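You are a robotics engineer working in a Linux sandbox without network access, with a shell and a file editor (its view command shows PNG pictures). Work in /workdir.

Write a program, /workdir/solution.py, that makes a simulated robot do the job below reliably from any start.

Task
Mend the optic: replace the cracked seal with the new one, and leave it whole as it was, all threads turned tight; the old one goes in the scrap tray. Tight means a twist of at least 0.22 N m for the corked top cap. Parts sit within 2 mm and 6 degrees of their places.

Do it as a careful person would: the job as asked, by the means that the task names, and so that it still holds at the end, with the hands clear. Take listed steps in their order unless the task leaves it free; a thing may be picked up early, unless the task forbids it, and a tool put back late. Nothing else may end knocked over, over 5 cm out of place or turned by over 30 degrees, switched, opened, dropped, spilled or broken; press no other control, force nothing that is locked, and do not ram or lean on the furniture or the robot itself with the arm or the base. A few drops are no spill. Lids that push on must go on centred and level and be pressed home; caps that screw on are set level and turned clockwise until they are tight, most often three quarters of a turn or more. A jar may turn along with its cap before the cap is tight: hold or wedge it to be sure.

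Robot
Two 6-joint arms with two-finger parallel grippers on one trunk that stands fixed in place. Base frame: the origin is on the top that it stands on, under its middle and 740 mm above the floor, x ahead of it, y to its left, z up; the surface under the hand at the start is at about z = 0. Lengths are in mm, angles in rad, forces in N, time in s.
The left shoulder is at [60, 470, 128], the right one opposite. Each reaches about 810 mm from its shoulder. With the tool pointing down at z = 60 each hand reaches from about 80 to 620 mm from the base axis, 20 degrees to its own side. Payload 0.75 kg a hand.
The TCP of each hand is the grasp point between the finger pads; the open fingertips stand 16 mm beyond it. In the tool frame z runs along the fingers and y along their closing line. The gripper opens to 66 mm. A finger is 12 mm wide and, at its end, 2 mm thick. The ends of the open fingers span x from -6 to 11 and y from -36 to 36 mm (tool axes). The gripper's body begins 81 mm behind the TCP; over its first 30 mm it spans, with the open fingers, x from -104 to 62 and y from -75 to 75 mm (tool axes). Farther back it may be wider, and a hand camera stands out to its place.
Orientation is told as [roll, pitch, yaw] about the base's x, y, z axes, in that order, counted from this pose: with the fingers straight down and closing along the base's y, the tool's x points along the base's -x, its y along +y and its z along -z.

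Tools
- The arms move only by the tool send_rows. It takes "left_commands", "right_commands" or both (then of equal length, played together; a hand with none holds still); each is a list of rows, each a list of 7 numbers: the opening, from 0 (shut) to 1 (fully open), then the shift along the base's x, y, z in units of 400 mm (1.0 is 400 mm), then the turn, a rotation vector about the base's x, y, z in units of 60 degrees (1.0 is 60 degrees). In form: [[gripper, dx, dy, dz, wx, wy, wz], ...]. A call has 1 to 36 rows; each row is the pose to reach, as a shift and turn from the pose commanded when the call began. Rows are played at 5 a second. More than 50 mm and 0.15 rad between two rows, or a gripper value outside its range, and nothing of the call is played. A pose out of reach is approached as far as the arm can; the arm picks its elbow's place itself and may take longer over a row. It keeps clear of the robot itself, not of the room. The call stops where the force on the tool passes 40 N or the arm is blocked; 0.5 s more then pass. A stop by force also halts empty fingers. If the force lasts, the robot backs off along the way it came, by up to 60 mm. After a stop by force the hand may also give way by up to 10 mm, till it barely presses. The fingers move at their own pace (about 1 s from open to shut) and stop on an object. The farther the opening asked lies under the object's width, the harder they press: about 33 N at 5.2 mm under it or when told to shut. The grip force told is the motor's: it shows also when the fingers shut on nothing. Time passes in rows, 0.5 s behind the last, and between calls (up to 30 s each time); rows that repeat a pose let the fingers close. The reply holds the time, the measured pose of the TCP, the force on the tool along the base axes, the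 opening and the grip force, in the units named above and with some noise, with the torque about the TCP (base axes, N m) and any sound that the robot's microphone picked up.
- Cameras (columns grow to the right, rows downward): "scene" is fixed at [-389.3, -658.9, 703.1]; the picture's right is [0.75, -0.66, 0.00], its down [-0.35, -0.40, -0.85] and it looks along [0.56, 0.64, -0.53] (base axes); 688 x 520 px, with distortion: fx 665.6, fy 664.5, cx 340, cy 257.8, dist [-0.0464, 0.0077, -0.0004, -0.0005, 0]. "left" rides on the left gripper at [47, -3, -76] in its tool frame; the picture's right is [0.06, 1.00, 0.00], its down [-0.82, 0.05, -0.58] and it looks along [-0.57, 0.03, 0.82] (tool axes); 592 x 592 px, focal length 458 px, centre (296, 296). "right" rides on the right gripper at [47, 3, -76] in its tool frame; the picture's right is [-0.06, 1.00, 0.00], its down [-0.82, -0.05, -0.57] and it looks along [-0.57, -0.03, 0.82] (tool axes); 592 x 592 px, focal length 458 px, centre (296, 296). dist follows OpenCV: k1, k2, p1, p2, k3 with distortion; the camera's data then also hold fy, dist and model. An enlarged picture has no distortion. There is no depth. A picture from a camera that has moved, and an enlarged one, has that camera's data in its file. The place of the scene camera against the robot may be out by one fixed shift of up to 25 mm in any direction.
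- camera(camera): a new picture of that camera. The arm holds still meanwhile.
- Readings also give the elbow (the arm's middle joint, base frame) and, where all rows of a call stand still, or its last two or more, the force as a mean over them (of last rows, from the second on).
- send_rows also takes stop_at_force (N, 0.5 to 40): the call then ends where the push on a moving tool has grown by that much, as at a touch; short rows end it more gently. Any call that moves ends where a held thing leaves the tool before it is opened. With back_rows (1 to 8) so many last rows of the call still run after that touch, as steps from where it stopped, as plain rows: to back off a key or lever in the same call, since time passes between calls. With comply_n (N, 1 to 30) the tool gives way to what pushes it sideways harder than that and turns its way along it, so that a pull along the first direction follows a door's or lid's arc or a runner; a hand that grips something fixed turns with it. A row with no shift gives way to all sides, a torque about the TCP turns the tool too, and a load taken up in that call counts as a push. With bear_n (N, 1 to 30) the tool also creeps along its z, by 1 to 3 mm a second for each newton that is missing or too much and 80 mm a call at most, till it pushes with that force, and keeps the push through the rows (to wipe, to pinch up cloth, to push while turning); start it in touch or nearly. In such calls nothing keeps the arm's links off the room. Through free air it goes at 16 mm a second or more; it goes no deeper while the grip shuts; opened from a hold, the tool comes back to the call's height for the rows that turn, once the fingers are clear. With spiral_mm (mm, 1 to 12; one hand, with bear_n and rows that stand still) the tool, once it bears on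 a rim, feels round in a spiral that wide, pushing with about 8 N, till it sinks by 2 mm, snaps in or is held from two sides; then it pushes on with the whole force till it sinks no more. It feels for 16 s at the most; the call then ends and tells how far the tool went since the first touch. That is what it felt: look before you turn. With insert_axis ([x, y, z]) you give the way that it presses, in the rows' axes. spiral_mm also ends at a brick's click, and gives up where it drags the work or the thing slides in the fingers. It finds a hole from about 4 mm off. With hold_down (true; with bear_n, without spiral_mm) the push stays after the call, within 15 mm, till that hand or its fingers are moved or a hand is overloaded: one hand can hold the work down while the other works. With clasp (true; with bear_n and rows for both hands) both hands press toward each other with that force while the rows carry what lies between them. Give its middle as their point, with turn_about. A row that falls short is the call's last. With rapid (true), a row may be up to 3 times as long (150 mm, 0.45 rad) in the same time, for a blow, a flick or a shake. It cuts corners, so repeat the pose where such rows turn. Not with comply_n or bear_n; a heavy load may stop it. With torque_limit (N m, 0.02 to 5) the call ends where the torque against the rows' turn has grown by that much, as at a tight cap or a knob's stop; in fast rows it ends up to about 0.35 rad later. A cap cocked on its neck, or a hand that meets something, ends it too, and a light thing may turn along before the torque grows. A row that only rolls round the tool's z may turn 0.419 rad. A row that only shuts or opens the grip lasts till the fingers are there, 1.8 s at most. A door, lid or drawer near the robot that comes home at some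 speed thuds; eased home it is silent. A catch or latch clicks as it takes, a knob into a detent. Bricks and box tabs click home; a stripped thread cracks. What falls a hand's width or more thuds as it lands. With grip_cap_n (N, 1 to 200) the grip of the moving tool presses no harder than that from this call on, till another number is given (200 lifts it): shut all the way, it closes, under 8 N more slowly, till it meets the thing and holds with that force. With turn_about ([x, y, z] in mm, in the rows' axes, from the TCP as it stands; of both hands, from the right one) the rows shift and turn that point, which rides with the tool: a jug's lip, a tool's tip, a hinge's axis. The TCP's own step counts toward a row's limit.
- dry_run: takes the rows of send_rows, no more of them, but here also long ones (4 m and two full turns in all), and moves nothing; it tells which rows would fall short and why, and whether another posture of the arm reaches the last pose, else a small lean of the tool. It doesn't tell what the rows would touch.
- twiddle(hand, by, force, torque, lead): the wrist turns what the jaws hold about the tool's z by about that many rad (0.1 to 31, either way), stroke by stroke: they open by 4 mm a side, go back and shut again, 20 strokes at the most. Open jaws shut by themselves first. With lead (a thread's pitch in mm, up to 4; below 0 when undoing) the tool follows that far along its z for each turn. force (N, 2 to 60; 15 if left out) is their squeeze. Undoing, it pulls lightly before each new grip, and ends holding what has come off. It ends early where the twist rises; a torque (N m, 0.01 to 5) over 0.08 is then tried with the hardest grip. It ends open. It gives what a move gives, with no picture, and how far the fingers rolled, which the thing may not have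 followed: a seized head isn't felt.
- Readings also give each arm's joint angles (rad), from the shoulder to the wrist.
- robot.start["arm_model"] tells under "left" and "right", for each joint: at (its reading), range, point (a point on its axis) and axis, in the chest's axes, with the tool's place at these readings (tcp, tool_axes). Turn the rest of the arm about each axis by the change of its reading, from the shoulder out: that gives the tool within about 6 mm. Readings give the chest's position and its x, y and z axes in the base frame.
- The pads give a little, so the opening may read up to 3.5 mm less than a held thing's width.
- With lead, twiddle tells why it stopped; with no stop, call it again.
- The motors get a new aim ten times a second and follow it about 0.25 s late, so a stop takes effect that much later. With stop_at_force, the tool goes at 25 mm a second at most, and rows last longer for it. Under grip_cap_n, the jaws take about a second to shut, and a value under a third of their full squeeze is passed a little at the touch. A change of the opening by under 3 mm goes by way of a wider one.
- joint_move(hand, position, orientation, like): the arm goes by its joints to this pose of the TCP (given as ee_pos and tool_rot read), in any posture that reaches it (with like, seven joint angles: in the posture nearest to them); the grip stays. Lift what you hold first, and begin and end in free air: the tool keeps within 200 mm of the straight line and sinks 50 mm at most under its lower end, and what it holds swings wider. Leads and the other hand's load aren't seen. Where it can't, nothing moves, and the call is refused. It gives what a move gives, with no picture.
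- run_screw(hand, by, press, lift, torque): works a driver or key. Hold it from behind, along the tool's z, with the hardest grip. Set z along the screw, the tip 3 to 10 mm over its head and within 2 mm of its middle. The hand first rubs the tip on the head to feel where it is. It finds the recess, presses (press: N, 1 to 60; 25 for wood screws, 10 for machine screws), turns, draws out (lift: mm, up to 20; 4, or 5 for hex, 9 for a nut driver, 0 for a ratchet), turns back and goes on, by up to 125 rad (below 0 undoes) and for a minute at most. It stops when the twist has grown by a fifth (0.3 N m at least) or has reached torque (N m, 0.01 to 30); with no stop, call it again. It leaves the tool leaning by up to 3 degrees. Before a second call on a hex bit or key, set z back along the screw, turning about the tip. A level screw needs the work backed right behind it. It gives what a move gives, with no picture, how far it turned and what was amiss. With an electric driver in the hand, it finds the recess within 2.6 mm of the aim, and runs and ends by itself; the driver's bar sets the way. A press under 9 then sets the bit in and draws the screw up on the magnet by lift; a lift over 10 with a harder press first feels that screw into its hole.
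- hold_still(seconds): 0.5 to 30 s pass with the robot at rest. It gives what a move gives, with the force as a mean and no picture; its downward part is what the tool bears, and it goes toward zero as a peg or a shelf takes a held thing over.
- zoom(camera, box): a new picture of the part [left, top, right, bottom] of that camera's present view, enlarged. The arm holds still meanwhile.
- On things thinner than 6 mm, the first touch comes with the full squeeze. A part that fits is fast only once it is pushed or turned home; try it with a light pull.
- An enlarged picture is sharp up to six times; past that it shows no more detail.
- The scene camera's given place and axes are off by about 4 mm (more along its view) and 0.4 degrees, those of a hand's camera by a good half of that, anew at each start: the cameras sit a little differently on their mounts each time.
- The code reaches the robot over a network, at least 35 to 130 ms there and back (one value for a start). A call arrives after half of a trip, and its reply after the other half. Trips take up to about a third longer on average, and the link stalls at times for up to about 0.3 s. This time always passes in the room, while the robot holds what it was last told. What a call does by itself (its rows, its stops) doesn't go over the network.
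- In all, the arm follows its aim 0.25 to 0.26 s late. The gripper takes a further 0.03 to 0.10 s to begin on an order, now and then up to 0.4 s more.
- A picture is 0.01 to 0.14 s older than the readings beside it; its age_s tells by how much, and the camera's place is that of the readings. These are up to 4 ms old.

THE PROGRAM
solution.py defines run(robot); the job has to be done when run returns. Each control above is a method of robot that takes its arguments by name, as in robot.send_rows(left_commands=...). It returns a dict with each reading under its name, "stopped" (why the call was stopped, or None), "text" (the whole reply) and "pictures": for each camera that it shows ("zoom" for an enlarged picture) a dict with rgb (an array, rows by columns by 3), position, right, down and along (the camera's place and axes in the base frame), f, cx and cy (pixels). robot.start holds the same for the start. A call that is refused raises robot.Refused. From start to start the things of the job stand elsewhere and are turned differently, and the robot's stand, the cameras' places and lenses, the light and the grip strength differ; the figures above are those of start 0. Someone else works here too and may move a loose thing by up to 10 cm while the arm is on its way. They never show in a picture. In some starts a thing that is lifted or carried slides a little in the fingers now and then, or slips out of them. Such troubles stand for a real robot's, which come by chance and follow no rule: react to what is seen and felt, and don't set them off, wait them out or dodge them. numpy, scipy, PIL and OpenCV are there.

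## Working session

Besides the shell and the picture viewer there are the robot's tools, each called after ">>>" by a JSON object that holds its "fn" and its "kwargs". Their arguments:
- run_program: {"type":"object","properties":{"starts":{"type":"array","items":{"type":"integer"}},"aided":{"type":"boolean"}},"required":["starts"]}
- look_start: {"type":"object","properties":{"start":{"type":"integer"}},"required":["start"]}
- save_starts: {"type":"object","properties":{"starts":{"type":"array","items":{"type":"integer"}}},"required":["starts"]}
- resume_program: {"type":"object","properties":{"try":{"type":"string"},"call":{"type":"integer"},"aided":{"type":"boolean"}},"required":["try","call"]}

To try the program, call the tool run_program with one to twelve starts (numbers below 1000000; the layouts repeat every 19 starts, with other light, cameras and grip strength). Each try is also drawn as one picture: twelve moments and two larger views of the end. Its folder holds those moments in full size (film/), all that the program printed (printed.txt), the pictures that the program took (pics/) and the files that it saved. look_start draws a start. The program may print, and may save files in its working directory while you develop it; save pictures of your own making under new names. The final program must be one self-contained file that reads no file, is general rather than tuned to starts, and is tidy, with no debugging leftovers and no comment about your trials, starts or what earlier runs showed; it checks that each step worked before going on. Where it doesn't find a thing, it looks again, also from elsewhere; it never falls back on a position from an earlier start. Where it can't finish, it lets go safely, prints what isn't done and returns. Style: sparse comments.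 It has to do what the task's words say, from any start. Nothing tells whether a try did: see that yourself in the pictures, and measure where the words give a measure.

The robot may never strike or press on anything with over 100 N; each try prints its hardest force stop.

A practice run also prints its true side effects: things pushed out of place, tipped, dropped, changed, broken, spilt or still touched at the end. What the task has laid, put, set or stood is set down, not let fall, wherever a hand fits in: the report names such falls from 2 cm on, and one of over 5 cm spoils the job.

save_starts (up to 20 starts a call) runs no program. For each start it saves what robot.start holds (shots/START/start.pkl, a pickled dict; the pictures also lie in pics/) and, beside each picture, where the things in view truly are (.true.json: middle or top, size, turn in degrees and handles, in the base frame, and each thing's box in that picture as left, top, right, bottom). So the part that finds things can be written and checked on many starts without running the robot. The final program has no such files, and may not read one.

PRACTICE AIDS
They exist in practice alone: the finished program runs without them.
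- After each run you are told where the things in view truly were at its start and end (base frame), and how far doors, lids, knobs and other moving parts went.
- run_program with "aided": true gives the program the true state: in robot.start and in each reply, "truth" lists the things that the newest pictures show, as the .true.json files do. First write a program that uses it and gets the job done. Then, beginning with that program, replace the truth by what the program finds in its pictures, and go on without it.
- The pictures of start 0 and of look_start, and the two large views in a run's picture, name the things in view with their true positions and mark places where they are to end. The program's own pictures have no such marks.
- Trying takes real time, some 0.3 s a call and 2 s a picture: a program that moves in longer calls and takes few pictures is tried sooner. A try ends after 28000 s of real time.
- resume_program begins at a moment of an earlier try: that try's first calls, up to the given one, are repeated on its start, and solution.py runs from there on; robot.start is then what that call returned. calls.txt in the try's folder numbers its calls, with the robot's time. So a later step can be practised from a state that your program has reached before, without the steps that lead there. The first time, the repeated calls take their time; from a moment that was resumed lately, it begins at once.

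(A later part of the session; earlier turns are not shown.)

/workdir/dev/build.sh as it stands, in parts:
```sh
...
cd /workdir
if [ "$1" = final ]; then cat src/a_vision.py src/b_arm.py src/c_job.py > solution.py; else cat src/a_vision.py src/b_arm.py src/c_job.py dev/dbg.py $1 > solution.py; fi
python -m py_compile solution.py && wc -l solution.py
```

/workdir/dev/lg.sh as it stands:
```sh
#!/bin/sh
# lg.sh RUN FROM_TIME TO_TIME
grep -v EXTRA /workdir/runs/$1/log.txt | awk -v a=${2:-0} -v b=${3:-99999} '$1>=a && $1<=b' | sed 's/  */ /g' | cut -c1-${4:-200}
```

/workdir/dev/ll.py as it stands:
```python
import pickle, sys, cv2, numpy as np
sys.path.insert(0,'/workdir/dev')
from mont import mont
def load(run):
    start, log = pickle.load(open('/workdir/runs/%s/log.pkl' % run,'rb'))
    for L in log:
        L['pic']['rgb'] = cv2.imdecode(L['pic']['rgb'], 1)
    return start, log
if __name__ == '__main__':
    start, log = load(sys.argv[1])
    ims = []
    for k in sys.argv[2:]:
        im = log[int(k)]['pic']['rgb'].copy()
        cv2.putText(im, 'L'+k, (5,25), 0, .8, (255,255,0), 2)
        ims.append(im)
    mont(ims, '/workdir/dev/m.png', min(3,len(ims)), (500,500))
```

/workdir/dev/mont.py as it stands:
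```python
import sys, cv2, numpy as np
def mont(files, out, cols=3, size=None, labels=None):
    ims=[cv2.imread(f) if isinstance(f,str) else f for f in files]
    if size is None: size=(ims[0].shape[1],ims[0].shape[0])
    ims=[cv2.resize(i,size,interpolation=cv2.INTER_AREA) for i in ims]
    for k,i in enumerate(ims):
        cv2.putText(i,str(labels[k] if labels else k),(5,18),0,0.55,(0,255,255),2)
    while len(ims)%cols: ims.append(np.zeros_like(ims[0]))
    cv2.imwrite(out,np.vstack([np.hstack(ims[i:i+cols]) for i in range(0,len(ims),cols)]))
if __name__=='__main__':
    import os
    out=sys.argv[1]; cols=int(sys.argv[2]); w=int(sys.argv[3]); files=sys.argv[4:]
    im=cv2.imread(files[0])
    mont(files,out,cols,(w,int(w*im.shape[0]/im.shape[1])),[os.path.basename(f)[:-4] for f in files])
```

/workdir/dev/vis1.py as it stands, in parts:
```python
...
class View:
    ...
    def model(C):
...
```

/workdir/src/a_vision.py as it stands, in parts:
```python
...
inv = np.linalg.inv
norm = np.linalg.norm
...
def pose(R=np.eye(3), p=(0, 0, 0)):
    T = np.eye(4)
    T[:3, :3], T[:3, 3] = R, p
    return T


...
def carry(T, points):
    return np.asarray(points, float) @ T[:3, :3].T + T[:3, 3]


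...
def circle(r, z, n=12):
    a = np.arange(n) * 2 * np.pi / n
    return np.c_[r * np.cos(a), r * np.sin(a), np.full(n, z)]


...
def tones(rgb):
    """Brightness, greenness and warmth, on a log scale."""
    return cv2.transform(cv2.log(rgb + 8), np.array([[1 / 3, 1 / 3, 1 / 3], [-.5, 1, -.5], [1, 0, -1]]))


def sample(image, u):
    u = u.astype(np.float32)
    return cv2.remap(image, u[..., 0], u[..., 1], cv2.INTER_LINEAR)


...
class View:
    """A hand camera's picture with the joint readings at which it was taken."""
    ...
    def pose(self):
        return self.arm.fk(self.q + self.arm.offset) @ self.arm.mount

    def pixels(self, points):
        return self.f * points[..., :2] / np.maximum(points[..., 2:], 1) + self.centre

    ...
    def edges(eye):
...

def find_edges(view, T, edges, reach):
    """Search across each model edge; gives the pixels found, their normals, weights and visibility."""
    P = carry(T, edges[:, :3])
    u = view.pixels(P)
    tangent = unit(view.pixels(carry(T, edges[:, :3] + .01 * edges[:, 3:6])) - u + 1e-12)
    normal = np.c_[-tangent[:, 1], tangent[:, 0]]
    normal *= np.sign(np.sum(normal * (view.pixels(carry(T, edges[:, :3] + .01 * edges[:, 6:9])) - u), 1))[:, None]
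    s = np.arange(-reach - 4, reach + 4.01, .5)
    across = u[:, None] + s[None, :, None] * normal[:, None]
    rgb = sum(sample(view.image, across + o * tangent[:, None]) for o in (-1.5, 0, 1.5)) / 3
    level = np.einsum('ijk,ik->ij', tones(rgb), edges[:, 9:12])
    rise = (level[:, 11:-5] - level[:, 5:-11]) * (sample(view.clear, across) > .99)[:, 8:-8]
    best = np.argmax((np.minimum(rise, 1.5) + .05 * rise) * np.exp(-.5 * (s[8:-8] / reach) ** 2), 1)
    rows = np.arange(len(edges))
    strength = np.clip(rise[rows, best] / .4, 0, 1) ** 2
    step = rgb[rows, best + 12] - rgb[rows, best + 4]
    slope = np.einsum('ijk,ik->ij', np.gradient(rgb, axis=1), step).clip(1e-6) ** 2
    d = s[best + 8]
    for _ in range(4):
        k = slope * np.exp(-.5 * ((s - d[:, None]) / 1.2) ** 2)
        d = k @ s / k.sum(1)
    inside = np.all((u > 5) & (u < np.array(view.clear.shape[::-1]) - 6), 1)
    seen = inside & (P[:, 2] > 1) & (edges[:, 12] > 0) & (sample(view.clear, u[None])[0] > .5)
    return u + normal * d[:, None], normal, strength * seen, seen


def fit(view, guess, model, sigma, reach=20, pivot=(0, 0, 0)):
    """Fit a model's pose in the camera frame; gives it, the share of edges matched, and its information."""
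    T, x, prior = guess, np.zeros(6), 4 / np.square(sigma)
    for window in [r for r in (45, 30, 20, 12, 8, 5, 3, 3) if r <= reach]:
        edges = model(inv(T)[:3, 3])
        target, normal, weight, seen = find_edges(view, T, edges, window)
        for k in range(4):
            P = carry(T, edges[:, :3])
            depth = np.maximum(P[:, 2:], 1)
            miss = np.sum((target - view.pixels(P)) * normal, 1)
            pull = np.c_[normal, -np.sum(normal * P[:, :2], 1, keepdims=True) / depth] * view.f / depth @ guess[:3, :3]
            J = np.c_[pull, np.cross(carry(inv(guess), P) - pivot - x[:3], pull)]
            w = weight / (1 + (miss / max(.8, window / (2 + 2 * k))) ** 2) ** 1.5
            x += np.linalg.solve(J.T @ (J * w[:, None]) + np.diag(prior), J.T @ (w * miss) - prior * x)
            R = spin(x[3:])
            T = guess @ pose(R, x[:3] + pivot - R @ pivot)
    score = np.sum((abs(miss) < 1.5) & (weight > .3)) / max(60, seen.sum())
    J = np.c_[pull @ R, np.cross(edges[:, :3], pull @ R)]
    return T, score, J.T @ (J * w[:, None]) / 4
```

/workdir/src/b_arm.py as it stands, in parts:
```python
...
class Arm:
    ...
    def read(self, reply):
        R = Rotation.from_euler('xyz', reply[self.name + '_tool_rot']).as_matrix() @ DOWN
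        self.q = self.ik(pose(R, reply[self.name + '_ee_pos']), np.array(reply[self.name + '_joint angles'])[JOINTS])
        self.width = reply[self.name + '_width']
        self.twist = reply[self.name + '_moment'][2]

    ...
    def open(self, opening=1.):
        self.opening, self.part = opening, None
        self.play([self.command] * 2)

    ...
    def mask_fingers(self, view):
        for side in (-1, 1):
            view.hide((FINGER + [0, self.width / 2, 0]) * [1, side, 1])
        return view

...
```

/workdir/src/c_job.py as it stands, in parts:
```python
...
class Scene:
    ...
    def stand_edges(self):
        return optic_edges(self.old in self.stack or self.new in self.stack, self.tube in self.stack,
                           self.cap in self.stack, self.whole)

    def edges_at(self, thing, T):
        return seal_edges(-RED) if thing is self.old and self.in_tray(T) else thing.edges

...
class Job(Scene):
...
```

>>> {"fn": "run_program", "kwargs": {"starts": [19,20,22,26,28,30], "aided": true}}

```text
start 19: the program ran to its end; ended at 963 s after 719 calls; force stops 0; side effects: none; picture: runs/024_start19/film.png
truly, at the start (base frame, mm): seal middle [32.0, -137.0, 6.0], turned -40.0 degrees; sight tube middle [140.0, -40.0, 99.0], turned -90.0 degrees; corked top cap middle [140.0, -40.0, 140.0], turned -90.0 degrees; cracked seal middle [140.0, -40.0, 76.0], turned -90.0 degrees; scrap tray top [120.0, 210.0, 4.0], turned -86.0 degrees; leaflet middle [349.0, -240.0, 133.0], turned -85.0 degrees; scrap tray middle [120.0, 210.0, 14.0], turned -86.0 degrees
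truly, at the end (base frame, mm): seal middle [140.0, -39.0, 76.0], turned -43.0 degrees; sight tube middle [73.0, -207.0, 21.0], turned -154.0 degrees; corked top cap middle [168.0, -169.0, 20.0], turned 114.0 degrees; cracked seal middle [118.0, 211.0, 10.0], turned -18.0 degrees; scrap tray top [120.0, 210.0, 4.0], turned -86.0 degrees; leaflet middle [349.0, -240.0, 133.0], turned -85.0 degrees; scrap tray middle [120.0, 210.0, 14.0], turned -86.0 degrees
Stopped: the tube does not go where it should. Not done: fit the tube, screw the cap tight.

start 20: the program ran to its end; ended at 972 s after 703 calls; force stops 0; side effects: none; picture: runs/024_start20/film.png
truly, at the start (base frame, mm): seal middle [170.0, -120.0, 6.0], turned -169.0 degrees; sight tube middle [140.0, 60.0, 99.0], turned -90.0 degrees; corked top cap middle [140.0, 60.0, 140.0], turned -90.0 degrees; cracked seal middle [140.0, 60.0, 76.0], turned -90.0 degrees; scrap tray top [120.0, 310.0, 4.0], turned -86.0 degrees; scrap tray middle [120.0, 310.0, 14.0], turned -86.0 degrees; leaflet middle [450.0, 59.0, 133.0], turned -93.0 degrees
truly, at the end (base frame, mm): seal middle [140.0, 60.0, 76.0], turned 164.0 degrees; sight tube middle [140.0, 61.0, 99.0], turned -105.0 degrees; corked top cap middle [204.0, 176.0, 20.0], turned 85.0 degrees; cracked seal middle [116.0, 310.0, 10.0], turned 163.0 degrees; scrap tray top [120.0, 310.0, 4.0], turned -86.0 degrees; scrap tray middle [120.0, 310.0, 14.0], turned -86.0 degrees
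Stopped: the tube does not go where it should. Not done: fit the tube, screw the cap tight.

start 22: the program ran to its end; ended at 1192 s after 722 calls; force stops 0; side effects: none; picture: runs/024_start22/film.png
truly, at the start (base frame, mm): seal middle [168.0, 172.0, 6.0], turned -38.0 degrees; sight tube middle [160.0, 40.0, 99.0], turned 90.0 degrees; corked top cap middle [160.0, 40.0, 140.0], turned 90.0 degrees; cracked seal middle [160.0, 40.0, 76.0], turned 90.0 degrees; scrap tray top [180.0, -210.0, 4.0], turned 94.0 degrees; scrap tray middle [180.0, -210.0, 14.0], turned 94.0 degrees
truly, at the end (base frame, mm): seal middle [161.0, 40.0, 75.0], turned -34.0 degrees; sight tube middle [160.0, 40.0, 99.0], turned 112.0 degrees; corked top cap middle [160.0, 40.0, 140.0], turned 162.0 degrees; cracked seal middle [182.0, -211.0, 10.0], turned 19.0 degrees; scrap tray top [180.0, -210.0, 4.0], turned 94.0 degrees; scrap tray middle [180.0, -210.0, 14.0], turned 94.0 degrees
The optic is mended.

start 26: the program ran to its end; ended at 1276 s after 848 calls; force stops 0; side effects: none; picture: runs/024_start26/film.png
truly, at the start (base frame, mm): seal middle [138.0, 65.0, 6.0], turned 39.0 degrees; sight tube middle [10.0, 90.0, 99.0], turned 90.0 degrees; corked top cap middle [10.0, 90.0, 140.0], turned 90.0 degrees; cracked seal middle [10.0, 90.0, 76.0], turned 90.0 degrees; scrap tray top [30.0, -160.0, 4.0], turned 94.0 degrees
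truly, at the end (base frame, mm): seal middle [9.0, 90.0, 75.0], turned -28.0 degrees; sight tube middle [10.0, 90.0, 99.0], turned 37.0 degrees; corked top cap middle [10.0, 90.0, 140.0], turned -95.0 degrees; cracked seal middle [31.0, -160.0, 10.0], turned -81.0 degrees; scrap tray top [30.0, -160.0, 4.0], turned 94.0 degrees; scrap tray middle [30.0, -160.0, 14.0], turned 94.0 degrees
The optic is mended.

start 28: the program ran to its end; ended at 856 s after 608 calls; force stops 0; side effects: none; picture: runs/024_start28/film.png
truly, at the start (base frame, mm): seal middle [253.0, 69.0, 6.0], turned -168.0 degrees; sight tube middle [160.0, 40.0, 99.0], turned 90.0 degrees; corked top cap middle [160.0, 40.0, 140.0], turned 90.0 degrees; cracked seal middle [160.0, 40.0, 76.0], turned 90.0 degrees; scrap tray top [180.0, -210.0, 4.0], turned 94.0 degrees; scrap tray middle [180.0, -210.0, 14.0], turned 94.0 degrees
truly, at the end (base frame, mm): seal middle [160.0, 40.0, 76.0], turned -179.0 degrees; sight tube middle [160.0, 39.0, 99.0], turned 103.0 degrees; corked top cap middle [118.0, 163.0, 20.0], turned -97.0 degrees; cracked seal middle [182.0, -211.0, 10.0], turned 29.0 degrees; scrap tray top [180.0, -210.0, 4.0], turned 94.0 degrees; scrap tray middle [180.0, -210.0, 14.0], turned 94.0 degrees
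Stopped: the tube does not go where it should. Not done: fit the tube, screw the cap tight.

start 30: the program ran to its end; ended at 1101 s after 786 calls; force stops 0; side effects: none; picture: runs/024_start30/film.png
truly, at the start (base frame, mm): seal middle [270.0, -188.0, 6.0], turned 136.0 degrees; sight tube middle [140.0, -90.0, 99.0], turned -90.0 degrees; corked top cap middle [140.0, -90.0, 140.0], turned -90.0 degrees; cracked seal middle [140.0, -90.0, 76.0], turned -90.0 degrees; scrap tray top [120.0, 160.0, 4.0], turned -86.0 degrees; leaflet middle [420.0, -220.0, 133.0], turned -91.0 degrees
truly, at the end (base frame, mm): seal middle [140.0, -89.0, 76.0], turned 160.0 degrees; sight tube middle [140.0, -90.0, 99.0], turned -143.0 degrees; corked top cap middle [52.0, -189.0, 20.0], turned 113.0 degrees; cracked seal middle [125.0, 159.0, 10.0], turned -129.0 degrees; scrap tray top [120.0, 160.0, 4.0], turned -86.0 degrees; leaflet middle [420.0, -220.0, 133.0], turned -91.0 degrees; scrap tray middle [120.0, 160.0, 14.0], turned -86.0 degrees
Stopped: the tube does not go where it should. Not done: fit the tube, screw the cap tight.
```

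```bash
cd /workdir && grep -n "bring\|withdraw" runs/024_start20/log.txt; dev/lg.sh 024_start20 345 560 175
```

```text
12:  24.3 c14    bring cap 
76: 212.4 c119   bring tube 
104: 252.6 c149   bring cracked seal  
140: 311.1 c189   bring new seal  
205: 438.6 c278   bring tube  
528: 957.0 c697   withdraw
 346.7 c210 =creep True to 30.0 at [ 160.5 -103.2 31.5] [ 160.4 -107.4 19. ] t2.6 TRUE[ 172. -115. 19.] t2
 348.3 c212 =look L25 [0.95] hand[161.7 -99.5 44.5] optic[134. 64.8] held[ 5.1 0. 17.8] t0.5 -> [ 161.6 -103.9 31.9] t2.5 TRUE[ 173. -111. 32.] t3
 348.3 c212 =take True 
 348.3 c212 lay_aside right 
 348.3 c212 lay right [172. -60. 0.]
 351.1 c213 =travel right [174.2 -55.6 42.8] yaw 63 miss [-0.4 -2.3 1. ]
 351.1 c214 =look L26 [0.96] hand[173.6 -57.2 44. ] optic[134. 64.8] held[ 5.1 0. 17.8] t0.5 -> [171.3 -61.6 31.6] t0.3 TRUE[184. -69. 32.] t0
 352.9 c215 =goto True [-0.4 1.1 9.1 0.1 -0.3 0.1]
 357.3 c219 =creep False to 2.9 at [173.6 -53.8 17.8] [171.5 -58.2 5.4] t0.3 TRUE[184. -65. 6.] t0
 361.9 c222 =lay True 
 361.9 c223 =look L27 [] hand[174.3 -50.5 86.9] optic[134. 64.8] 
 361.9 c223 =find True new seal [0.97] [171.9 -57. 5.2] t0.0 TRUE[184. -65. 6.] t0
 361.9 c223 =sight True new seal [] [171.9 -57. 5.2] t0.0 TRUE[184. -65. 6.] t0
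 361.9 c223 =lay_aside True 
 361.9 c223 take left new seal
 369.6 c226 =travel right [ 170. -330. 330.] yaw 94 miss [-2.1 -0.7 -1.5]
 377.0 c228 =travel left [169.7 -60.3 85. ] yaw -123 miss [-1.8 1.8 -6.3]
 377.0 c229 =look L28 [] hand[166.2 -57.4 78.8] optic[134.2 64.8] 
 377.0 c229 =find True new seal [0.98] [176.9 -61.1 7. ] t0.0 TRUE[184. -65. 6.] t0
 377.0 c229 =sight True new seal [] [176.9 -61.1 7. ] t0.0 TRUE[184. -65. 6.] t0
 378.7 c230 =goto True [ 0.4 0.6 0.4 -0.1 0.1 -0.2]
 382.9 c233 =creep True to 30.8 at [174.7 -65.6 34.2] 
 382.9 c233 =goto True [-0.7 1.6 15.5 0.1 -0.2 0.1]
 382.9 c234 =look L29 [] hand[172.7 -64.3 34.5] optic[134.3 64.7] 
 382.9 c234 =find True new seal [0.99] [177.5 -60.9 7.4] t0.0 TRUE[184. -65. 6.] t0
 382.9 c234 =sight True new seal [] [177.5 -60.9 7.4] t0.0 TRUE[184. -65. 6.] t0
 388.8 c239 =creep True to 29.2 at [173.6 -64.5 29.8] 
 391.6 c241 =goto True [-0.2 0.5 13.1 -0.1 -0.8 -0.1]
 398.4 c247 =creep True to 19.2 at [175.3 -64.2 19. ] 
 400.4 c248 =close w 40.9
 404.8 c252 =creep False to 31.3 at [176.5 -66.2 29.7] [178.7 -63.7 17.7] t2.0 TRUE[184. -67. 16.] t1
 406.5 c254 =look L30 [0.87] hand[175.4 -66.2 46. ] optic[134.5 64.6] held[ 3.8 0.2 17.4] t0.2 -> [178.1 -63.6 34. ] t2.6 TRUE[184. -68. 32.] t2
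 406.5 c254 =take True 
 406.5 c254 fit_on left
 406.5 c254 seat left -2.1894401454916848 70
 406.5 c254 approach left 
 411.9 c256 =travel left [132.1 61.6 162.4] yaw -125 miss [ 0.1 0.6 -4. ]
 411.9 c257 =look L31 [0.86, 0.92] hand[131.6 63.1 158.8] optic[134.1 64.7] held[ 3.9 0.2 17.5] t0.2 -> [134.1 66.3 146.9] t0.6 TRUE[140. 61. 146.] t1
 411.9 c257 =approach 
 415.0 c259 =goto True [ 0.4 1. -1.4 0.5 -0.1 0.2]
 417.8 c260 =goto True [-0.4 0.5 15.5 0.1 0. 0.1]
 417.8 c261 =look L32 [0.76, 0.72] hand[130.4 61.6 102.7] optic[134.4 64.6] held[ 4.1 0.1 17.3] t0.2 -> [133.1 64.4 90.9] t1.9 TRUE[139. 59. 90.] t2
 423.8 c265 =goto True [-0.3 -0. 15.2 0.1 -0.4 -0.5]
 435.4 c275 =creep False to 79.3 at [132.7 61.1 87.9] [135.4 64.3 76.1] t0.6 TRUE[139. 60. 76.] t0
 435.4 c275 =seat True 
 436.6 c276 is_seated left new seal
 438.6 c278 =look L33 [0.91] hand[130.4 62.6 121.9] optic[134.4 64.7] 
 438.6 c278 =sight True new seal [0.76] [133.7 65.1 75.5] t1.2 TRUE[140. 60. 76.] t0
 438.6 c278 =is_seated True 
 438.6 c278 =fit_on True 
 438.6 c278 bring tube 
 438.6 c278 take left tube
 444.9 c280 =travel left [240.7 -10.3 85. ] yaw -172 miss [-0.1 1.9 -4.4]
 444.9 c281 =look L34 [] hand[239.1 -6.3 80.7] optic[134.4 64.7] 
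 444.9 c281 =find True tube [0.91] [246.8 -8.4 20.8] t0.0 TRUE[252. -14. 21.] t0
 444.9 c281 =sight True tube [] [246.8 -8.4 20.8] t0.0 TRUE[252. -14. 21.] t0
 446.6 c282 =goto True [-0. -2.2 0.6 -0.1 -0.1 -0. ]
 449.8 c284 =goto True [ 0.2 -0.1 10.5 -0.9 0.2 0.3]
 449.8 c285 =look L35 [] hand[242.1 -8.7 38.3] optic[134.4 64.7] 
 449.8 c285 =find True tube [0.97] [246.5 -8.2 21.2] t0.0 TRUE[252. -14. 21.] t0
 449.8 c285 =sight True tube [] [246.5 -8.2 21.2] t0.0 TRUE[252. -14. 21.] t0
 453.5 c288 =creep True to 38.3 at [243.6 -11.2 40.6] 
 453.5 c288 =goto True [ 0.2 -0.4 12.3 -1.6 0.1 0.2]
 461.5 c295 =creep True to 28.2 at [242.3 -8.5 28.8] 
 463.8 c296 =close w 39.1
 465.8 c298 =creep True to 35.2 at [243.3 -9.6 35.7] [247.5 -9.3 27.7] t2.2 TRUE[252. -13. 28.] t1
 467.4 c300 =look L36 [0.9] hand[241.4 -8. 57.1] optic[134.4 64.7] held[ 5.6 0. 28.5] t0.8 -> [246.6 -7.7 49.5] t2.5 TRUE[252. -14. 49.] t1
 467.4 c300 =take True 
 467.4 c300 fit_on left
 467.4 c300 seat left -3.1896153633952604 78
 467.4 c300 approach left 
 472.8 c302 =travel left [129.2 65. 173.6] yaw 177 miss [ 0.6 -0. -2.2]
 472.8 c303 =look L37 [0.8, 0.91] hand[127.8 66.7 171.5] optic[134.7 64.7] held[ 5.6 0.1 28.4] t0.6 -> [133.1 66.3 163.9] t0.7 TRUE[139. 61. 164.] t2
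 472.8 c303 =approach 
 475.9 c305 =goto True [-0.4 -0.2 -0.7 0.4 0.4 -0.1]
 478.5 c306 =goto True [ 0.2 1.9 8.6 0.4 0. -0.1]
 478.5 c307 =look L38 [0.54, 0.82] hand[128.4 68.5 114.9] optic[134.8 64.6] held[10. 0.4 25.5] t4.3 -> [136.8 67.4 110.3] t4.1 TRUE[140. 62. 108.] t0
 486.1 c312 =goto True [ 0.2 0.2 11. -0.1 -0. -0.2]
 489.3 c315 =creep False to 96.2 at [126.7 65.9 110.7] [134.8 64.9 105.6] t1.1 TRUE[136. 62. 103.] t3
 492.5 c318 =creep True to 113.2 at [127.5 66.4 114.3] [135.6 65.3 109.3] t1.6 TRUE[137. 63. 107.] t3
 492.5 c319 =look L39 [0.47, 0.85] hand[126.8 68.5 114.4] optic[134.9 64.6] held[10. 0.4 25.5] t4.3 -> [134.9 67.4 109.4] t1.7 TRUE[137. 63. 107.] t3
 494.2 c320 =goto True [ 0.4 0.3 6.3 -1.3 -0.6 -0.1]
 496.2 c322 =creep False to 96.2 at [127.5 65.8 110.2] [135.6 64.6 105.2] t2.2 TRUE[137. 62. 103.] t3
 498.2 c324 =creep True to 113.2 at [128. 66.1 115.1] [136.2 65. 110.1] t2.7 TRUE[137. 62. 108.] t3
 498.2 c325 =look L40 [0.49, 0.87] hand[126.9 68.6 114.9] optic[134.9 64.6] held[10. 0.4 25.5] t4.3 -> [135. 67.4 110. ] t2.7 TRUE[137. 63. 108.] t2
 505.6 c330 =goto True [-0.3 0.1 12.4 0. -0.1 -0.1]
 511.2 c335 =creep False to 96.2 at [128.1 65.4 110.2] [136.2 64.4 105.2] t1.0 TRUE[137. 62. 103.] t3
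 513.2 c337 =creep True to 113.2 at [129.2 65.4 113.8] [137.3 64.3 108.8] t1.5 TRUE[138. 62. 106.] t2
 513.2 c338 =look L41 [0.54, 0.87] hand[127.9 67.6 113.8] optic[134.9 64.6] held[12.1 0.6 24. ] t6.4 -> [137.5 66.3 110.1] t3.3 TRUE[138. 62. 106.] t2
 524.9 c346 =goto False [ 1.1 0.4 12.2 -0. 1.3 1.3]
 529.3 c350 =creep False to 95.2 at [126.8 67. 111.4] [136.1 65.9 107.1] t1.6 TRUE[135. 63. 104.] t6
 531.3 c352 =creep True to 112.2 at [126.3 66.9 113.5] [135.6 65.8 109.2] t1.9 TRUE[135. 63. 106.] t6
 531.3 c353 =look L42 [0.43, 0.8] hand[125.3 69. 113.9] optic[134.8 64.6] held[12.1 0.6 24. ] t6.4 -> [134.6 68. 109.6] t2.0 TRUE[135. 63. 106.] t6
 534.4 c355 =goto True [ 0.4 0.1 11.7 -0.1 0.6 0.6]
 538.8 c359 =creep False to 95.2 at [124.6 64.1 109.5] [133.9 62.9 105.3] t1.1 TRUE[133. 61. 102.] t1
 542.0 c362 =creep True to 112.2 at [124. 63.9 114.2] [133.4 62.7 109.9] t1.7 TRUE[132. 60. 107.] t1
 544.5 c363 =seat False 
 544.5 c363 lay_aside left
 544.5 c363 lay left [ 52. 168. 0.]
 550.5 c365 =travel left [ 49.8 177.2 50.2] yaw 108 miss [-2.5 -0.4 2. ]
 550.5 c366 =look L43 [0.99] hand[ 47.3 178.8 52.4] optic[134.8 64.6] held[ 6.7 0.2 31.2] t4.7 -> [ 48. 175.1 41.6] t2.0 TRUE[ 53. 170. 42.] t3
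 552.4 c367 =goto True [-0.9 1.3 11.2 0.3 -0. 0.2]
 558.0 c372 =creep False to 16.7 at [ 50. 173.2 31.1] [ 50.9 169.3 20.4] t0.5 TRUE[ 56. 166. 21.] t0
```

```bash
cd /workdir && cat > dev/ov.py <<'E'
import pickle, sys, cv2, numpy as np
sys.path.insert(0,'/workdir/dev')
for f in ('a_vision','b_arm','c_job'): exec(open('/workdir/src/%s.py'%f).read())
from mont import mont
from ll import load
np.set_printoptions(precision=1,suppress=True,linewidth=170)
class RB:
    def dry_run(s,**k): return dict(text='')
def setup(start, L):
    r=RB(); r.start=start; j=Job(r); j.belief[:]=L['belief']; a=j.arms[L['arm']=='right']; a.q=L['q']; a.mount=L['mount']; a.width=L['width']
    P={p.name:p for p in j.parts+[j.tray]}
    for n,T in L['poses'].items(): P[n].pose=T
    j.stack=[P[n] for n in L['stack']]; j.whole=L['whole']; a.part=P.get(L['part']); a.in_hand=L['in_hand']
    return j,a,a.mask_fingers(View(a,L['pic']))
def draw(im,view,T,model,col,k=1,o=(0,0)):
    e=model(inv(T)[:3,3]); u=view.pixels(carry(T,e[e[:,12]>0,:3]))
    for p in (u+.5-o)*k: cv2.circle(im,(int(p[0]),int(p[1])),1,col,-1)
def crop(L,box=(146,40,446,340),k=2,gamma=.7):
    im=L['pic']['rgb'][box[1]:box[3],box[0]:box[2],::-1]
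    return cv2.resize(np.uint8(255*(im/255.)**gamma),None,fx=k,fy=k,interpolation=cv2.INTER_CUBIC)
if __name__=='__main__':
    ims=[];labs=[];cache={}
    for x in sys.argv[1:]:
        run,k=x.split(':'); cache[run]=cache.get(run) or load(run); start,log=cache[run]; L=log[int(k)]
        j,a,v=setup(start,L); im=crop(L)
        if a.part: draw(im,v,inv(a.mount)@a.in_hand,a.part.edges,(0,0,255),2,(146,40))
        draw(im,v,inv(v.pose)@j.optic,j.stand_edges(),(0,255,255),2,(146,40))
        ims.append(im); labs.append(x)
    mont(ims,'/workdir/dev/m.png',min(3,len(ims)),(520,520),labs)
E
python dev/ov.py 024_start20:{36,37,38,32,33,31}
```

```text
(no output)
```

View /workdir/dev/m.png

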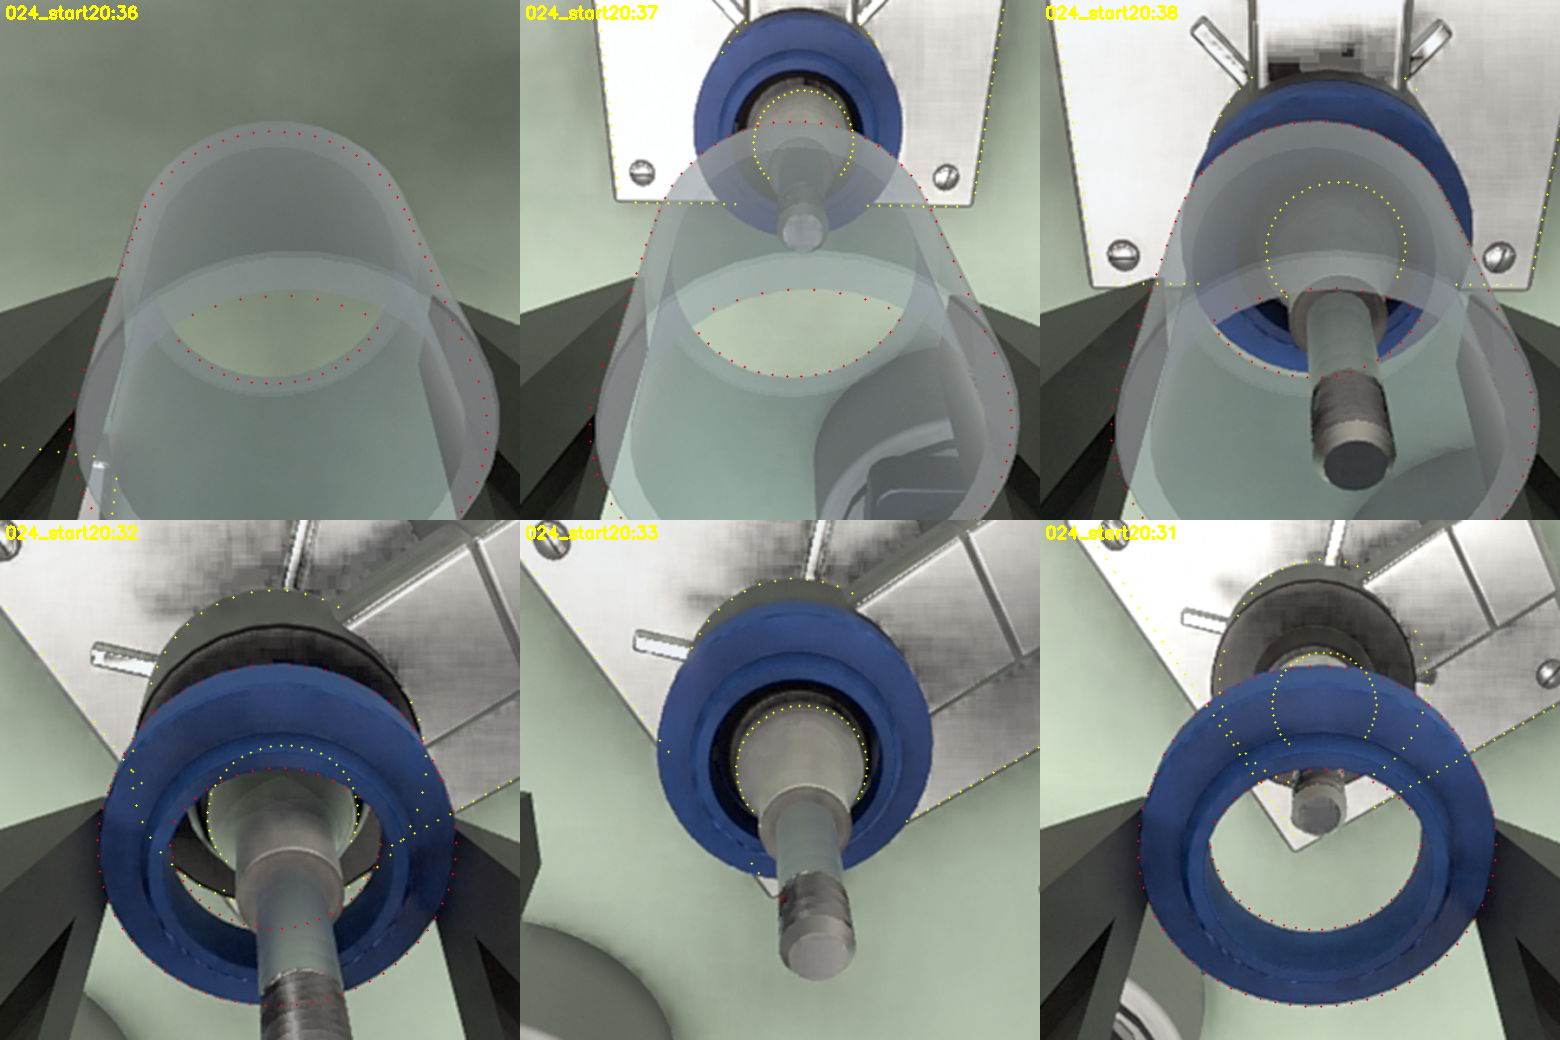

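```bash
cd /workdir && cat > dev/sub.py <<'E'
A, B, C, D = ['/workdir/' + f for f in ('src/a_vision.py', 'src/b_arm.py', 'src/c_job.py', 'dev/dbg.py')]
def sub(f, a, b, n=1):
    s = open(f).read()
    assert s.count(a) >= 1, (f, a)
    assert n is None or s.count(a) == n, (f, a, s.count(a))
    open(f, 'w').write(s.replace(a, b))
def block(f, a, b, new):
    s = open(f).read(); i = s.index(a); j = s.index(b, i + 1) if b else len(s)
    open(f, 'w').write(s[:i] + new + s[j:])
E
python - <<'E'
import sys; sys.path.insert(0,'dev')
from sub import *
sub(A, "def find_edges(view, T, edges, reach):", "def find_edges(view, T, edges, reach, any_tone):")
sub(A, '''    level = np.einsum('ijk,ik->ij', tones(rgb), edges[:, 9:12])
    rise = (level[:, 11:-5] - level[:, 5:-11]) * (sample(view.clear, across) > .99)[:, 8:-8]
''', '''    level = tones(rgb)
    change = (level[:, 11:-5] - level[:, 5:-11]) * (sample(view.clear, across) > .99)[:, 8:-8, None]
    rise = norm(change * [2, 6, 4], axis=-1) if any_tone else np.einsum('ijk,ik->ij', change, edges[:, 9:12])
''')
sub(A, "def fit(view, guess, model, sigma, reach=20, pivot=(0, 0, 0)):", "def fit(view, guess, model, sigma, reach=20, pivot=(0, 0, 0), any_ground=False):")
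sub(A, "find_edges(view, T, edges, window)", "find_edges(view, T, edges, window, any_ground and window < 8)")
E
cat > dev/t2.py <<'E'
import sys; sys.path.insert(0,'/workdir/dev')
from ov import *
for run in sys.argv[2:]:
    start,log=load(run); cur=None; n=0
    for k,L in enumerate(log):
        if L['part']!=sys.argv[1]: cur=None; continue
        j,a,v=setup(start,L)
        if cur is None: cur=a.in_hand; n+=1; print()
        if n>3: break
        sig,piv=[2,.5,3,.005,.04,.001],(0,0,a.part.hold[2,3]-12)
        out=''
        R=[fit(v,inv(a.mount)@cur,j.edges_at(a.part,a.pose),sig,r,piv,g) for r,g in ((20,False),(5,True),(20,True))]
        for T,s,_ in R:
            H=a.mount@T; out+=' | %.2f %s t%4.1f'%(s,H[:3,3],np.degrees(np.arcsin(H[0,2])))
        cur=a.mount@(R[1] if R[1][1]>.8 else max(R[1:],key=lambda r:r[1]))[0]
        print(run[-2:],k,'z%3d'%a.pose[2,3],out)
E
python dev/t2.py tube 024_start20 024_start19
```

```text
20 14 z174  | 0.99 [ 5.2  0.2 27.7] t-0.8 | 0.99 [ 5.2  0.2 27.7] t-0.8 | 0.99 [ 5.2  0.2 27.7] t-0.8
20 15 z 51  | 1.00 [ 5.1  0.1 27.9] t-0.8 | 1.00 [ 5.1  0.1 27.9] t-0.8 | 1.00 [ 5.1  0.1 27.9] t-0.8

20 36 z 57  | 0.90 [ 5.6  0.  28.5] t-0.7 | 0.89 [ 5.6 -0.  28.5] t-0.8 | 0.89 [ 5.6 -0.  28.5] t-0.7
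20 37 z171  | 0.78 [ 5.6  0.1 28.4] t-0.5 | 0.88 [ 5.6  0.1 28.4] t-0.5 | 0.88 [ 5.6  0.1 28.4] t-0.5
20 38 z115  | 0.51 [10.   0.4 25.5] t-4.3 | 0.81 [ 5.6  0.1 28.6] t-0.9 | 0.51 [10.   0.5 25.5] t-4.3
20 39 z114  | 0.51 [ 7.1  0.4 27.6] t-2.1 | 0.89 [ 5.7  0.1 28.5] t-0.9 | 0.89 [ 5.7  0.1 28.5] t-0.9
20 40 z114  | 0.49 [ 6.9  0.3 27.7] t-2.1 | 0.91 [ 5.7  0.1 28.5] t-1.1 | 0.91 [ 5.7  0.1 28.5] t-1.1
20 41 z113  | 0.46 [ 6.5  0.2 28. ] t-2.0 | 0.87 [ 5.8  0.1 28.4] t-1.4 | 0.87 [ 5.8  0.1 28.4] t-1.4
20 42 z114  | 0.47 [ 7.   0.2 27.8] t-3.0 | 0.91 [ 6.1  0.  28.4] t-2.2 | 0.91 [ 6.1  0.  28.4] t-2.2
20 43 z 52  | 1.00 [ 6.6  0.1 31.3] t-4.5 | 0.99 [ 6.6  0.1 31.3] t-4.5 | 1.00 [ 6.6  0.1 31.3] t-4.5

20 47 z 54  | 0.99 [ 6.6  0.3 27.5] t-0.7 | 0.99 [ 6.6  0.3 27.5] t-0.6 | 0.99 [ 6.6  0.3 27.5] t-0.7
20 48 z169  | 0.84 [ 5.8  0.2 32.6] t 2.7 | 0.57 [ 6.4  0.1 30.3] t-1.0 | 0.96 [ 5.8  0.2 32.6] t 2.7
20 49 z117  | 0.41 [10.5  0.1 29.8] t-1.9 | 0.87 [ 5.7  0.2 32.7] t 2.6 | 0.46 [10.3  0.1 30. ] t-1.8


19 14 z172  | 0.87 [ 3.8 -0.2 24.8] t-0.1 | 0.96 [ 3.8 -0.2 24.8] t-0.1 | 0.96 [ 3.8 -0.2 24.8] t-0.1
19 15 z 49  | 0.97 [ 3.7 -0.2 25.6] t-0.2 | 1.00 [ 3.7 -0.1 25.6] t-0.2 | 1.00 [ 3.7 -0.1 25.6] t-0.2

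19 32 z 54  | 0.99 [ 5.  -0.2 27.9] t 0.2 | 0.99 [ 5.  -0.2 27.9] t 0.2 | 0.99 [ 5.  -0.2 27.9] t 0.2
19 33 z168  | 0.61 [ 5.  -0.2 27.9] t 0.2 | 0.89 [ 5.1 -0.2 27.8] t 0.1 | 0.89 [ 5.1 -0.2 27.8] t 0.1
19 34 z111  | 0.57 [ 9.6 -0.4 25.2] t-4.0 | 0.89 [ 5.1 -0.2 27.8] t 0.1 | 0.50 [ 9.6 -0.3 25.1] t-4.0
19 35 z112  | 0.41 [ 6.9 -0.2 26.9] t-2.5 | 0.90 [ 5.5 -0.2 27.8] t-1.3 | 0.54 [ 6.3 -0.1 27.4] t-2.1
19 36 z115  | 0.46 [ 8.2 -0.2 25.2] t-2.9 | 0.74 [ 6.5 -0.2 26.1] t-0.8 | 0.53 [ 8.2 -0.1 25.1] t-2.4
19 37 z114  | 0.39 [ 8.8 -0.1 24.4] t-2.3 | 0.73 [ 6.4 -0.1 26.1] t-0.8 | 0.51 [ 8.5 -0.1 24.8] t-2.7
19 38 z112  | 0.38 [ 7.3 -0.1 25.6] t-1.8 | 0.74 [ 6.6 -0.2 26.1] t-1.2 | 0.70 [ 6.6 -0.2 26.6] t-2.6
19 39 z 52  | 1.00 [ 6.6 -0.3 27.6] t-6.0 | 0.68 [ 6.5 -0.2 26.2] t-1.2 | 1.00 [ 6.6 -0.3 27.6] t-6.0

19 43 z 54  | 0.99 [ 5.3 -0.1 27.2] t 0.2 | 1.00 [ 5.3 -0.1 27.2] t 0.3 | 1.00 [ 5.3 -0.1 27.2] t 0.3
19 44 z166  | 0.62 [ 5.3 -0.2 27.2] t 0.3 | 0.88 [ 5.4 -0.2 27.1] t 0.2 | 0.88 [ 5.4 -0.2 27.1] t 0.2
19 45 z113  | 0.53 [ 9.6 -0.4 24.4] t-3.5 | 0.86 [ 5.4 -0.2 27.1] t 0.1 | 0.51 [ 9.6 -0.4 24.4] t-3.5
19 46 z111  | 0.45 [ 6.4 -0.1 26.8] t-4.0 | 0.77 [ 6.4 -0.2 26.6] t-3.1 | 0.90 [ 6.4 -0.3 26.8] t-4.0
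19 47 z111  | 0.33 [ 7.3 -0.1 25.4] t-4.0 | 0.70 [ 7.3 -0.2 25.6] t-4.3 | 0.70 [ 7.3 -0.2 25.6] t-4.3
19 48 z111  | 0.41 [ 9.  -0.1 24.3] t-5.6 | 0.77 [ 7.4 -0.2 25.5] t-4.7 | 0.60 [ 8.1 -0.  25. ] t-5.3
19 49 z111  | 0.38 [11.5 -0.4 22.1] t-6.4 | 0.73 [ 7.2 -0.2 25.5] t-4.0 | 0.33 [11.6 -0.4 22. ] t-6.5
19 50 z 51  | 1.00 [ 7.5 -0.3 26.5] t-8.8 | 0.74 [ 7.3 -0.2 25.5] t-4.1 | 1.00 [ 7.5 -0.3 26.5] t-8.8
```

```bash
cd /workdir && python dev/t2.py "new seal" 024_start20 024_start19 024_start22 024_start26 024_start28 024_start30| grep . | cut -c1-110; python dev/t2.py cap 024_start22 024_start26 | grep . | cut -c1-110
```

```text
20 25 z 44  | 0.95 [ 5.1  0.  17.8] t-0.5 | 0.95 [ 5.1  0.  17.8] t-0.5 | 0.95 [ 5.1  0.  17.8] t-0.5
20 26 z 44  | 0.96 [ 5.1  0.  17.8] t-0.5 | 0.96 [ 5.1  0.  17.8] t-0.5 | 0.96 [ 5.1  0.  17.8] t-0.5
20 30 z 46  | 0.87 [ 3.8  0.2 17.4] t 0.2 | 0.87 [ 3.8  0.2 17.4] t 0.2 | 0.87 [ 3.8  0.2 17.4] t 0.2
20 31 z158  | 0.86 [ 3.9  0.2 17.5] t 0.2 | 0.86 [ 3.9  0.2 17.5] t 0.2 | 0.86 [ 3.9  0.2 17.5] t 0.2
20 32 z103  | 0.76 [ 4.1  0.1 17.3] t-0.1 | 0.78 [ 4.1  0.2 17.3] t-0.1 | 0.78 [ 4.1  0.2 17.3] t-0.1
19 26 z 43  | 0.97 [ 4.  -0.2 16.9] t-0.1 | 0.97 [ 4.  -0.2 16.9] t-0.1 | 0.97 [ 4.  -0.2 16.9] t-0.1
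19 27 z158  | 0.88 [ 4.  -0.2 17. ] t-0.2 | 0.88 [ 4.  -0.2 17. ] t-0.2 | 0.88 [ 4.  -0.2 17. ] t-0.2
19 28 z 99  | 0.84 [ 4.1 -0.1 16.9] t-0.4 | 0.84 [ 4.1 -0.1 16.9] t-0.4 | 0.84 [ 4.1 -0.1 16.9] t-0.4
22 26 z 44  | 0.99 [ 6.9 -0.  17.9] t-0.2 | 0.28 [ 5.7  0.3 16.2] t 0.6 | 0.99 [ 6.9 -0.  17.9] t-0.2
22 27 z156  | 0.93 [ 6.9 -0.1 17.9] t-0.1 | 0.93 [ 6.9 -0.1 17.9] t-0.1 | 0.93 [ 6.9 -0.1 17.9] t-0.1
22 28 z101  | 0.85 [ 7.  -0.1 17.8] t-0.2 | 0.89 [ 7.  -0.1 17.8] t-0.1 | 0.89 [ 7.  -0.1 17.8] t-0.1
26 30 z 43  | 0.92 [-0.   0.1 17.4] t-0.7 | 0.66 [ 0.6 -0.  17.3] t 3.1 | 0.92 [-0.   0.1 17.4] t-0.7
26 31 z159  | 0.96 [-0.   0.1 17.4] t-0.7 | 0.96 [ 0.   0.1 17.4] t-0.7 | 0.96 [ 0.   0.1 17.4] t-0.7
26 32 z101  | 0.78 [ 0.1  0.1 17.4] t-0.9 | 0.80 [ 0.1  0.1 17.4] t-0.9 | 0.82 [ 0.1  0.1 17.4] t-0.9
26 33 z102  | 0.55 [-0.4  0.1 15.7] t 1.1 | 0.63 [-0.4  0.1 15.9] t 1.8 | 0.62 [-0.4  0.1 15.8] t 1.6
26 34 z100  | 0.58 [-0.3  0.1 15.1] t 2.9 | 0.62 [-0.3  0.2 15.1] t 2.7 | 0.67 [-0.3  0.1 15.1] t 2.9
26 35 z 99  | 0.52 [-1.5  0.3 13.4] t 4.0 | 0.35 [ 0.4  0.2 13.8] t 4.5 | 0.65 [-1.5  0.3 13.6] t 4.3
26 36 z 97  | 0.69 [-1.9  0.6 14.9] t 7.4 | 0.76 [-1.8  0.6 14.8] t 6.5 | 0.73 [-1.9  0.6 14.8] t 6.6
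26 37 z 39  | 0.60 [-1.9  0.5 12. ] t 8.2 | 0.59 [-2.   0.5 12.3] t 8.2 | 0.60 [-1.9  0.5 12.1] t 8.3
26 41 z 43  | 0.91 [ 1.9  0.1 17. ] t-0.8 | 0.52 [ 3.2 -0.1 16.1] t 2.7 | 0.91 [ 1.9  0.1 17. ] t-0.8
26 42 z160  | 0.90 [ 1.9  0.1 17.1] t-0.8 | 0.90 [ 1.9  0.1 17.1] t-0.8 | 0.90 [ 1.9  0.1 17.1] t-0.8
26 43 z100  | 0.82 [ 1.9  0.1 17.1] t-0.9 | 0.86 [ 1.9  0.1 17.1] t-0.9 | 0.86 [ 1.9  0.1 17.1] t-0.9
26 44 z101  | 0.54 [ 1.9  0.  15.2] t 0.7 | 0.61 [ 1.9  0.1 15.6] t-1.0 | 0.61 [ 1.7  0.  15.5] t 1.8
26 45 z100  | 0.60 [ 1.4 -0.  15.5] t 3.1 | 0.70 [ 1.3  0.  15.8] t 3.2 | 0.72 [ 1.3 -0.  15.7] t 3.7
26 46 z 99  | 0.85 [ 1.4  0.1 15.9] t 7.5 | 0.86 [ 1.3  0.1 16. ] t 7.5 | 0.86 [ 1.4  0.1 15.9] t 7.6
28 32 z 46  | 0.97 [ 5.3 -0.  18. ] t-0.9 | 0.97 [ 5.3 -0.  18. ] t-0.9 | 0.97 [ 5.3 -0.  18. ] t-0.9
28 33 z162  | 0.93 [ 5.3  0.  18.1] t-0.9 | 0.95 [ 5.3  0.  18.1] t-0.9 | 0.95 [ 5.3  0.  18.1] t-0.9
28 34 z104  | 0.80 [ 5.4 -0.  17.9] t-1.2 | 0.84 [ 5.4 -0.  17.9] t-1.2 | 0.84 [ 5.4 -0.  17.9] t-1.2
30 30 z 44  | 0.85 [ 3.8 -0.3 17.2] t-0.6 | 0.85 [ 3.8 -0.3 17.2] t-0.6 | 0.85 [ 3.8 -0.3 17.2] t-0.6
30 31 z159  | 0.82 [ 3.7 -0.3 17.2] t-0.6 | 0.82 [ 3.7 -0.3 17.2] t-0.6 | 0.82 [ 3.7 -0.3 17.2] t-0.6
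30 32 z100  | 0.76 [ 3.9 -0.2 17.1] t-1.1 | 0.80 [ 3.9 -0.2 17.1] t-1.1 | 0.80 [ 3.9 -0.2 17.1] t-1.1
22 9 z164  | 0.62 [ 4.   0.1 17.6] t-0.9 | 0.35 [ 7.3 -0.1 19. ] t-2.2 | 0.67 [ 4.   0.1 17.5] t-0.9
22 10 z 40  | 0.65 [ 3.6  0.2 17.7] t-0.4 | 0.66 [ 3.7  0.1 17.6] t-0.6 | 0.68 [ 3.6  0.2 17.6] t-0.5
22 64 z 43  | 0.64 [ 3.6  0.1 17.8] t 0.2 | 0.54 [ 2.2  0.1 18.7] t 1.0 | 0.64 [ 3.6  0.1 17.8] t 0.2
22 65 z160  | 0.67 [ 4.1  0.1 17.9] t-0.8 | 0.62 [ 3.8  0.1 17.8] t-0.1 | 0.67 [ 4.1  0.1 17.9] t-0.7
22 66 z157  | 0.60 [ 3.8  0.1 17.8] t-0.2 | 0.69 [ 4.2  0.1 17.9] t-1.0 | 0.65 [ 3.9  0.1 17.8] t-0.4
22 70 z165  | 0.67 [ 1.6  0.1 19.4] t 0.6 | 0.59 [ 2.3  0.2 19. ] t 0.1 | 0.68 [ 1.7  0.1 19.3] t 0.6
22 71 z161  | 0.65 [ 1.3  0.2 19.7] t 0.7 | 0.66 [ 1.7  0.1 19.3] t 0.7 | 0.66 [ 1.6  0.1 19.3] t 0.7
22 72 z157  | 0.66 [ 1.5  0.1 19.4] t 0.7 | 0.65 [ 1.6  0.1 19.3] t 0.7 | 0.65 [ 1.5  0.1 19.4] t 0.7
26 9 z164  | 0.63 [-0.8  0.4 20. ] t-0.9 | 0.61 [-2.   0.2 21. ] t-0.9 | 0.68 [-0.8  0.3 20. ] t-0.9
26 10 z 44  | 0.69 [-1.5  0.3 20.3] t-0.6 | 0.63 [-1.   0.4 20. ] t-0.7 | 0.67 [-1.4  0.3 20.3] t-0.6
26 91 z 44  | 0.68 [ 1.4  0.2 19.2] t-0.2 | 0.68 [ 1.4  0.2 19.2] t-0.2 | 0.70 [ 1.4  0.2 19.2] t-0.3
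26 92 z160  | 0.65 [ 1.3  0.2 19.2] t-0.2 | 0.63 [ 1.4  0.2 19.1] t 0.1 | 0.67 [ 1.3  0.2 19.2] t-0.2
26 93 z156  | 0.64 [ 1.3  0.2 19.3] t-0.2 | 0.61 [ 1.5  0.2 19. ] t-0.1 | 0.62 [ 1.5  0.2 19.2] t-0.3
```

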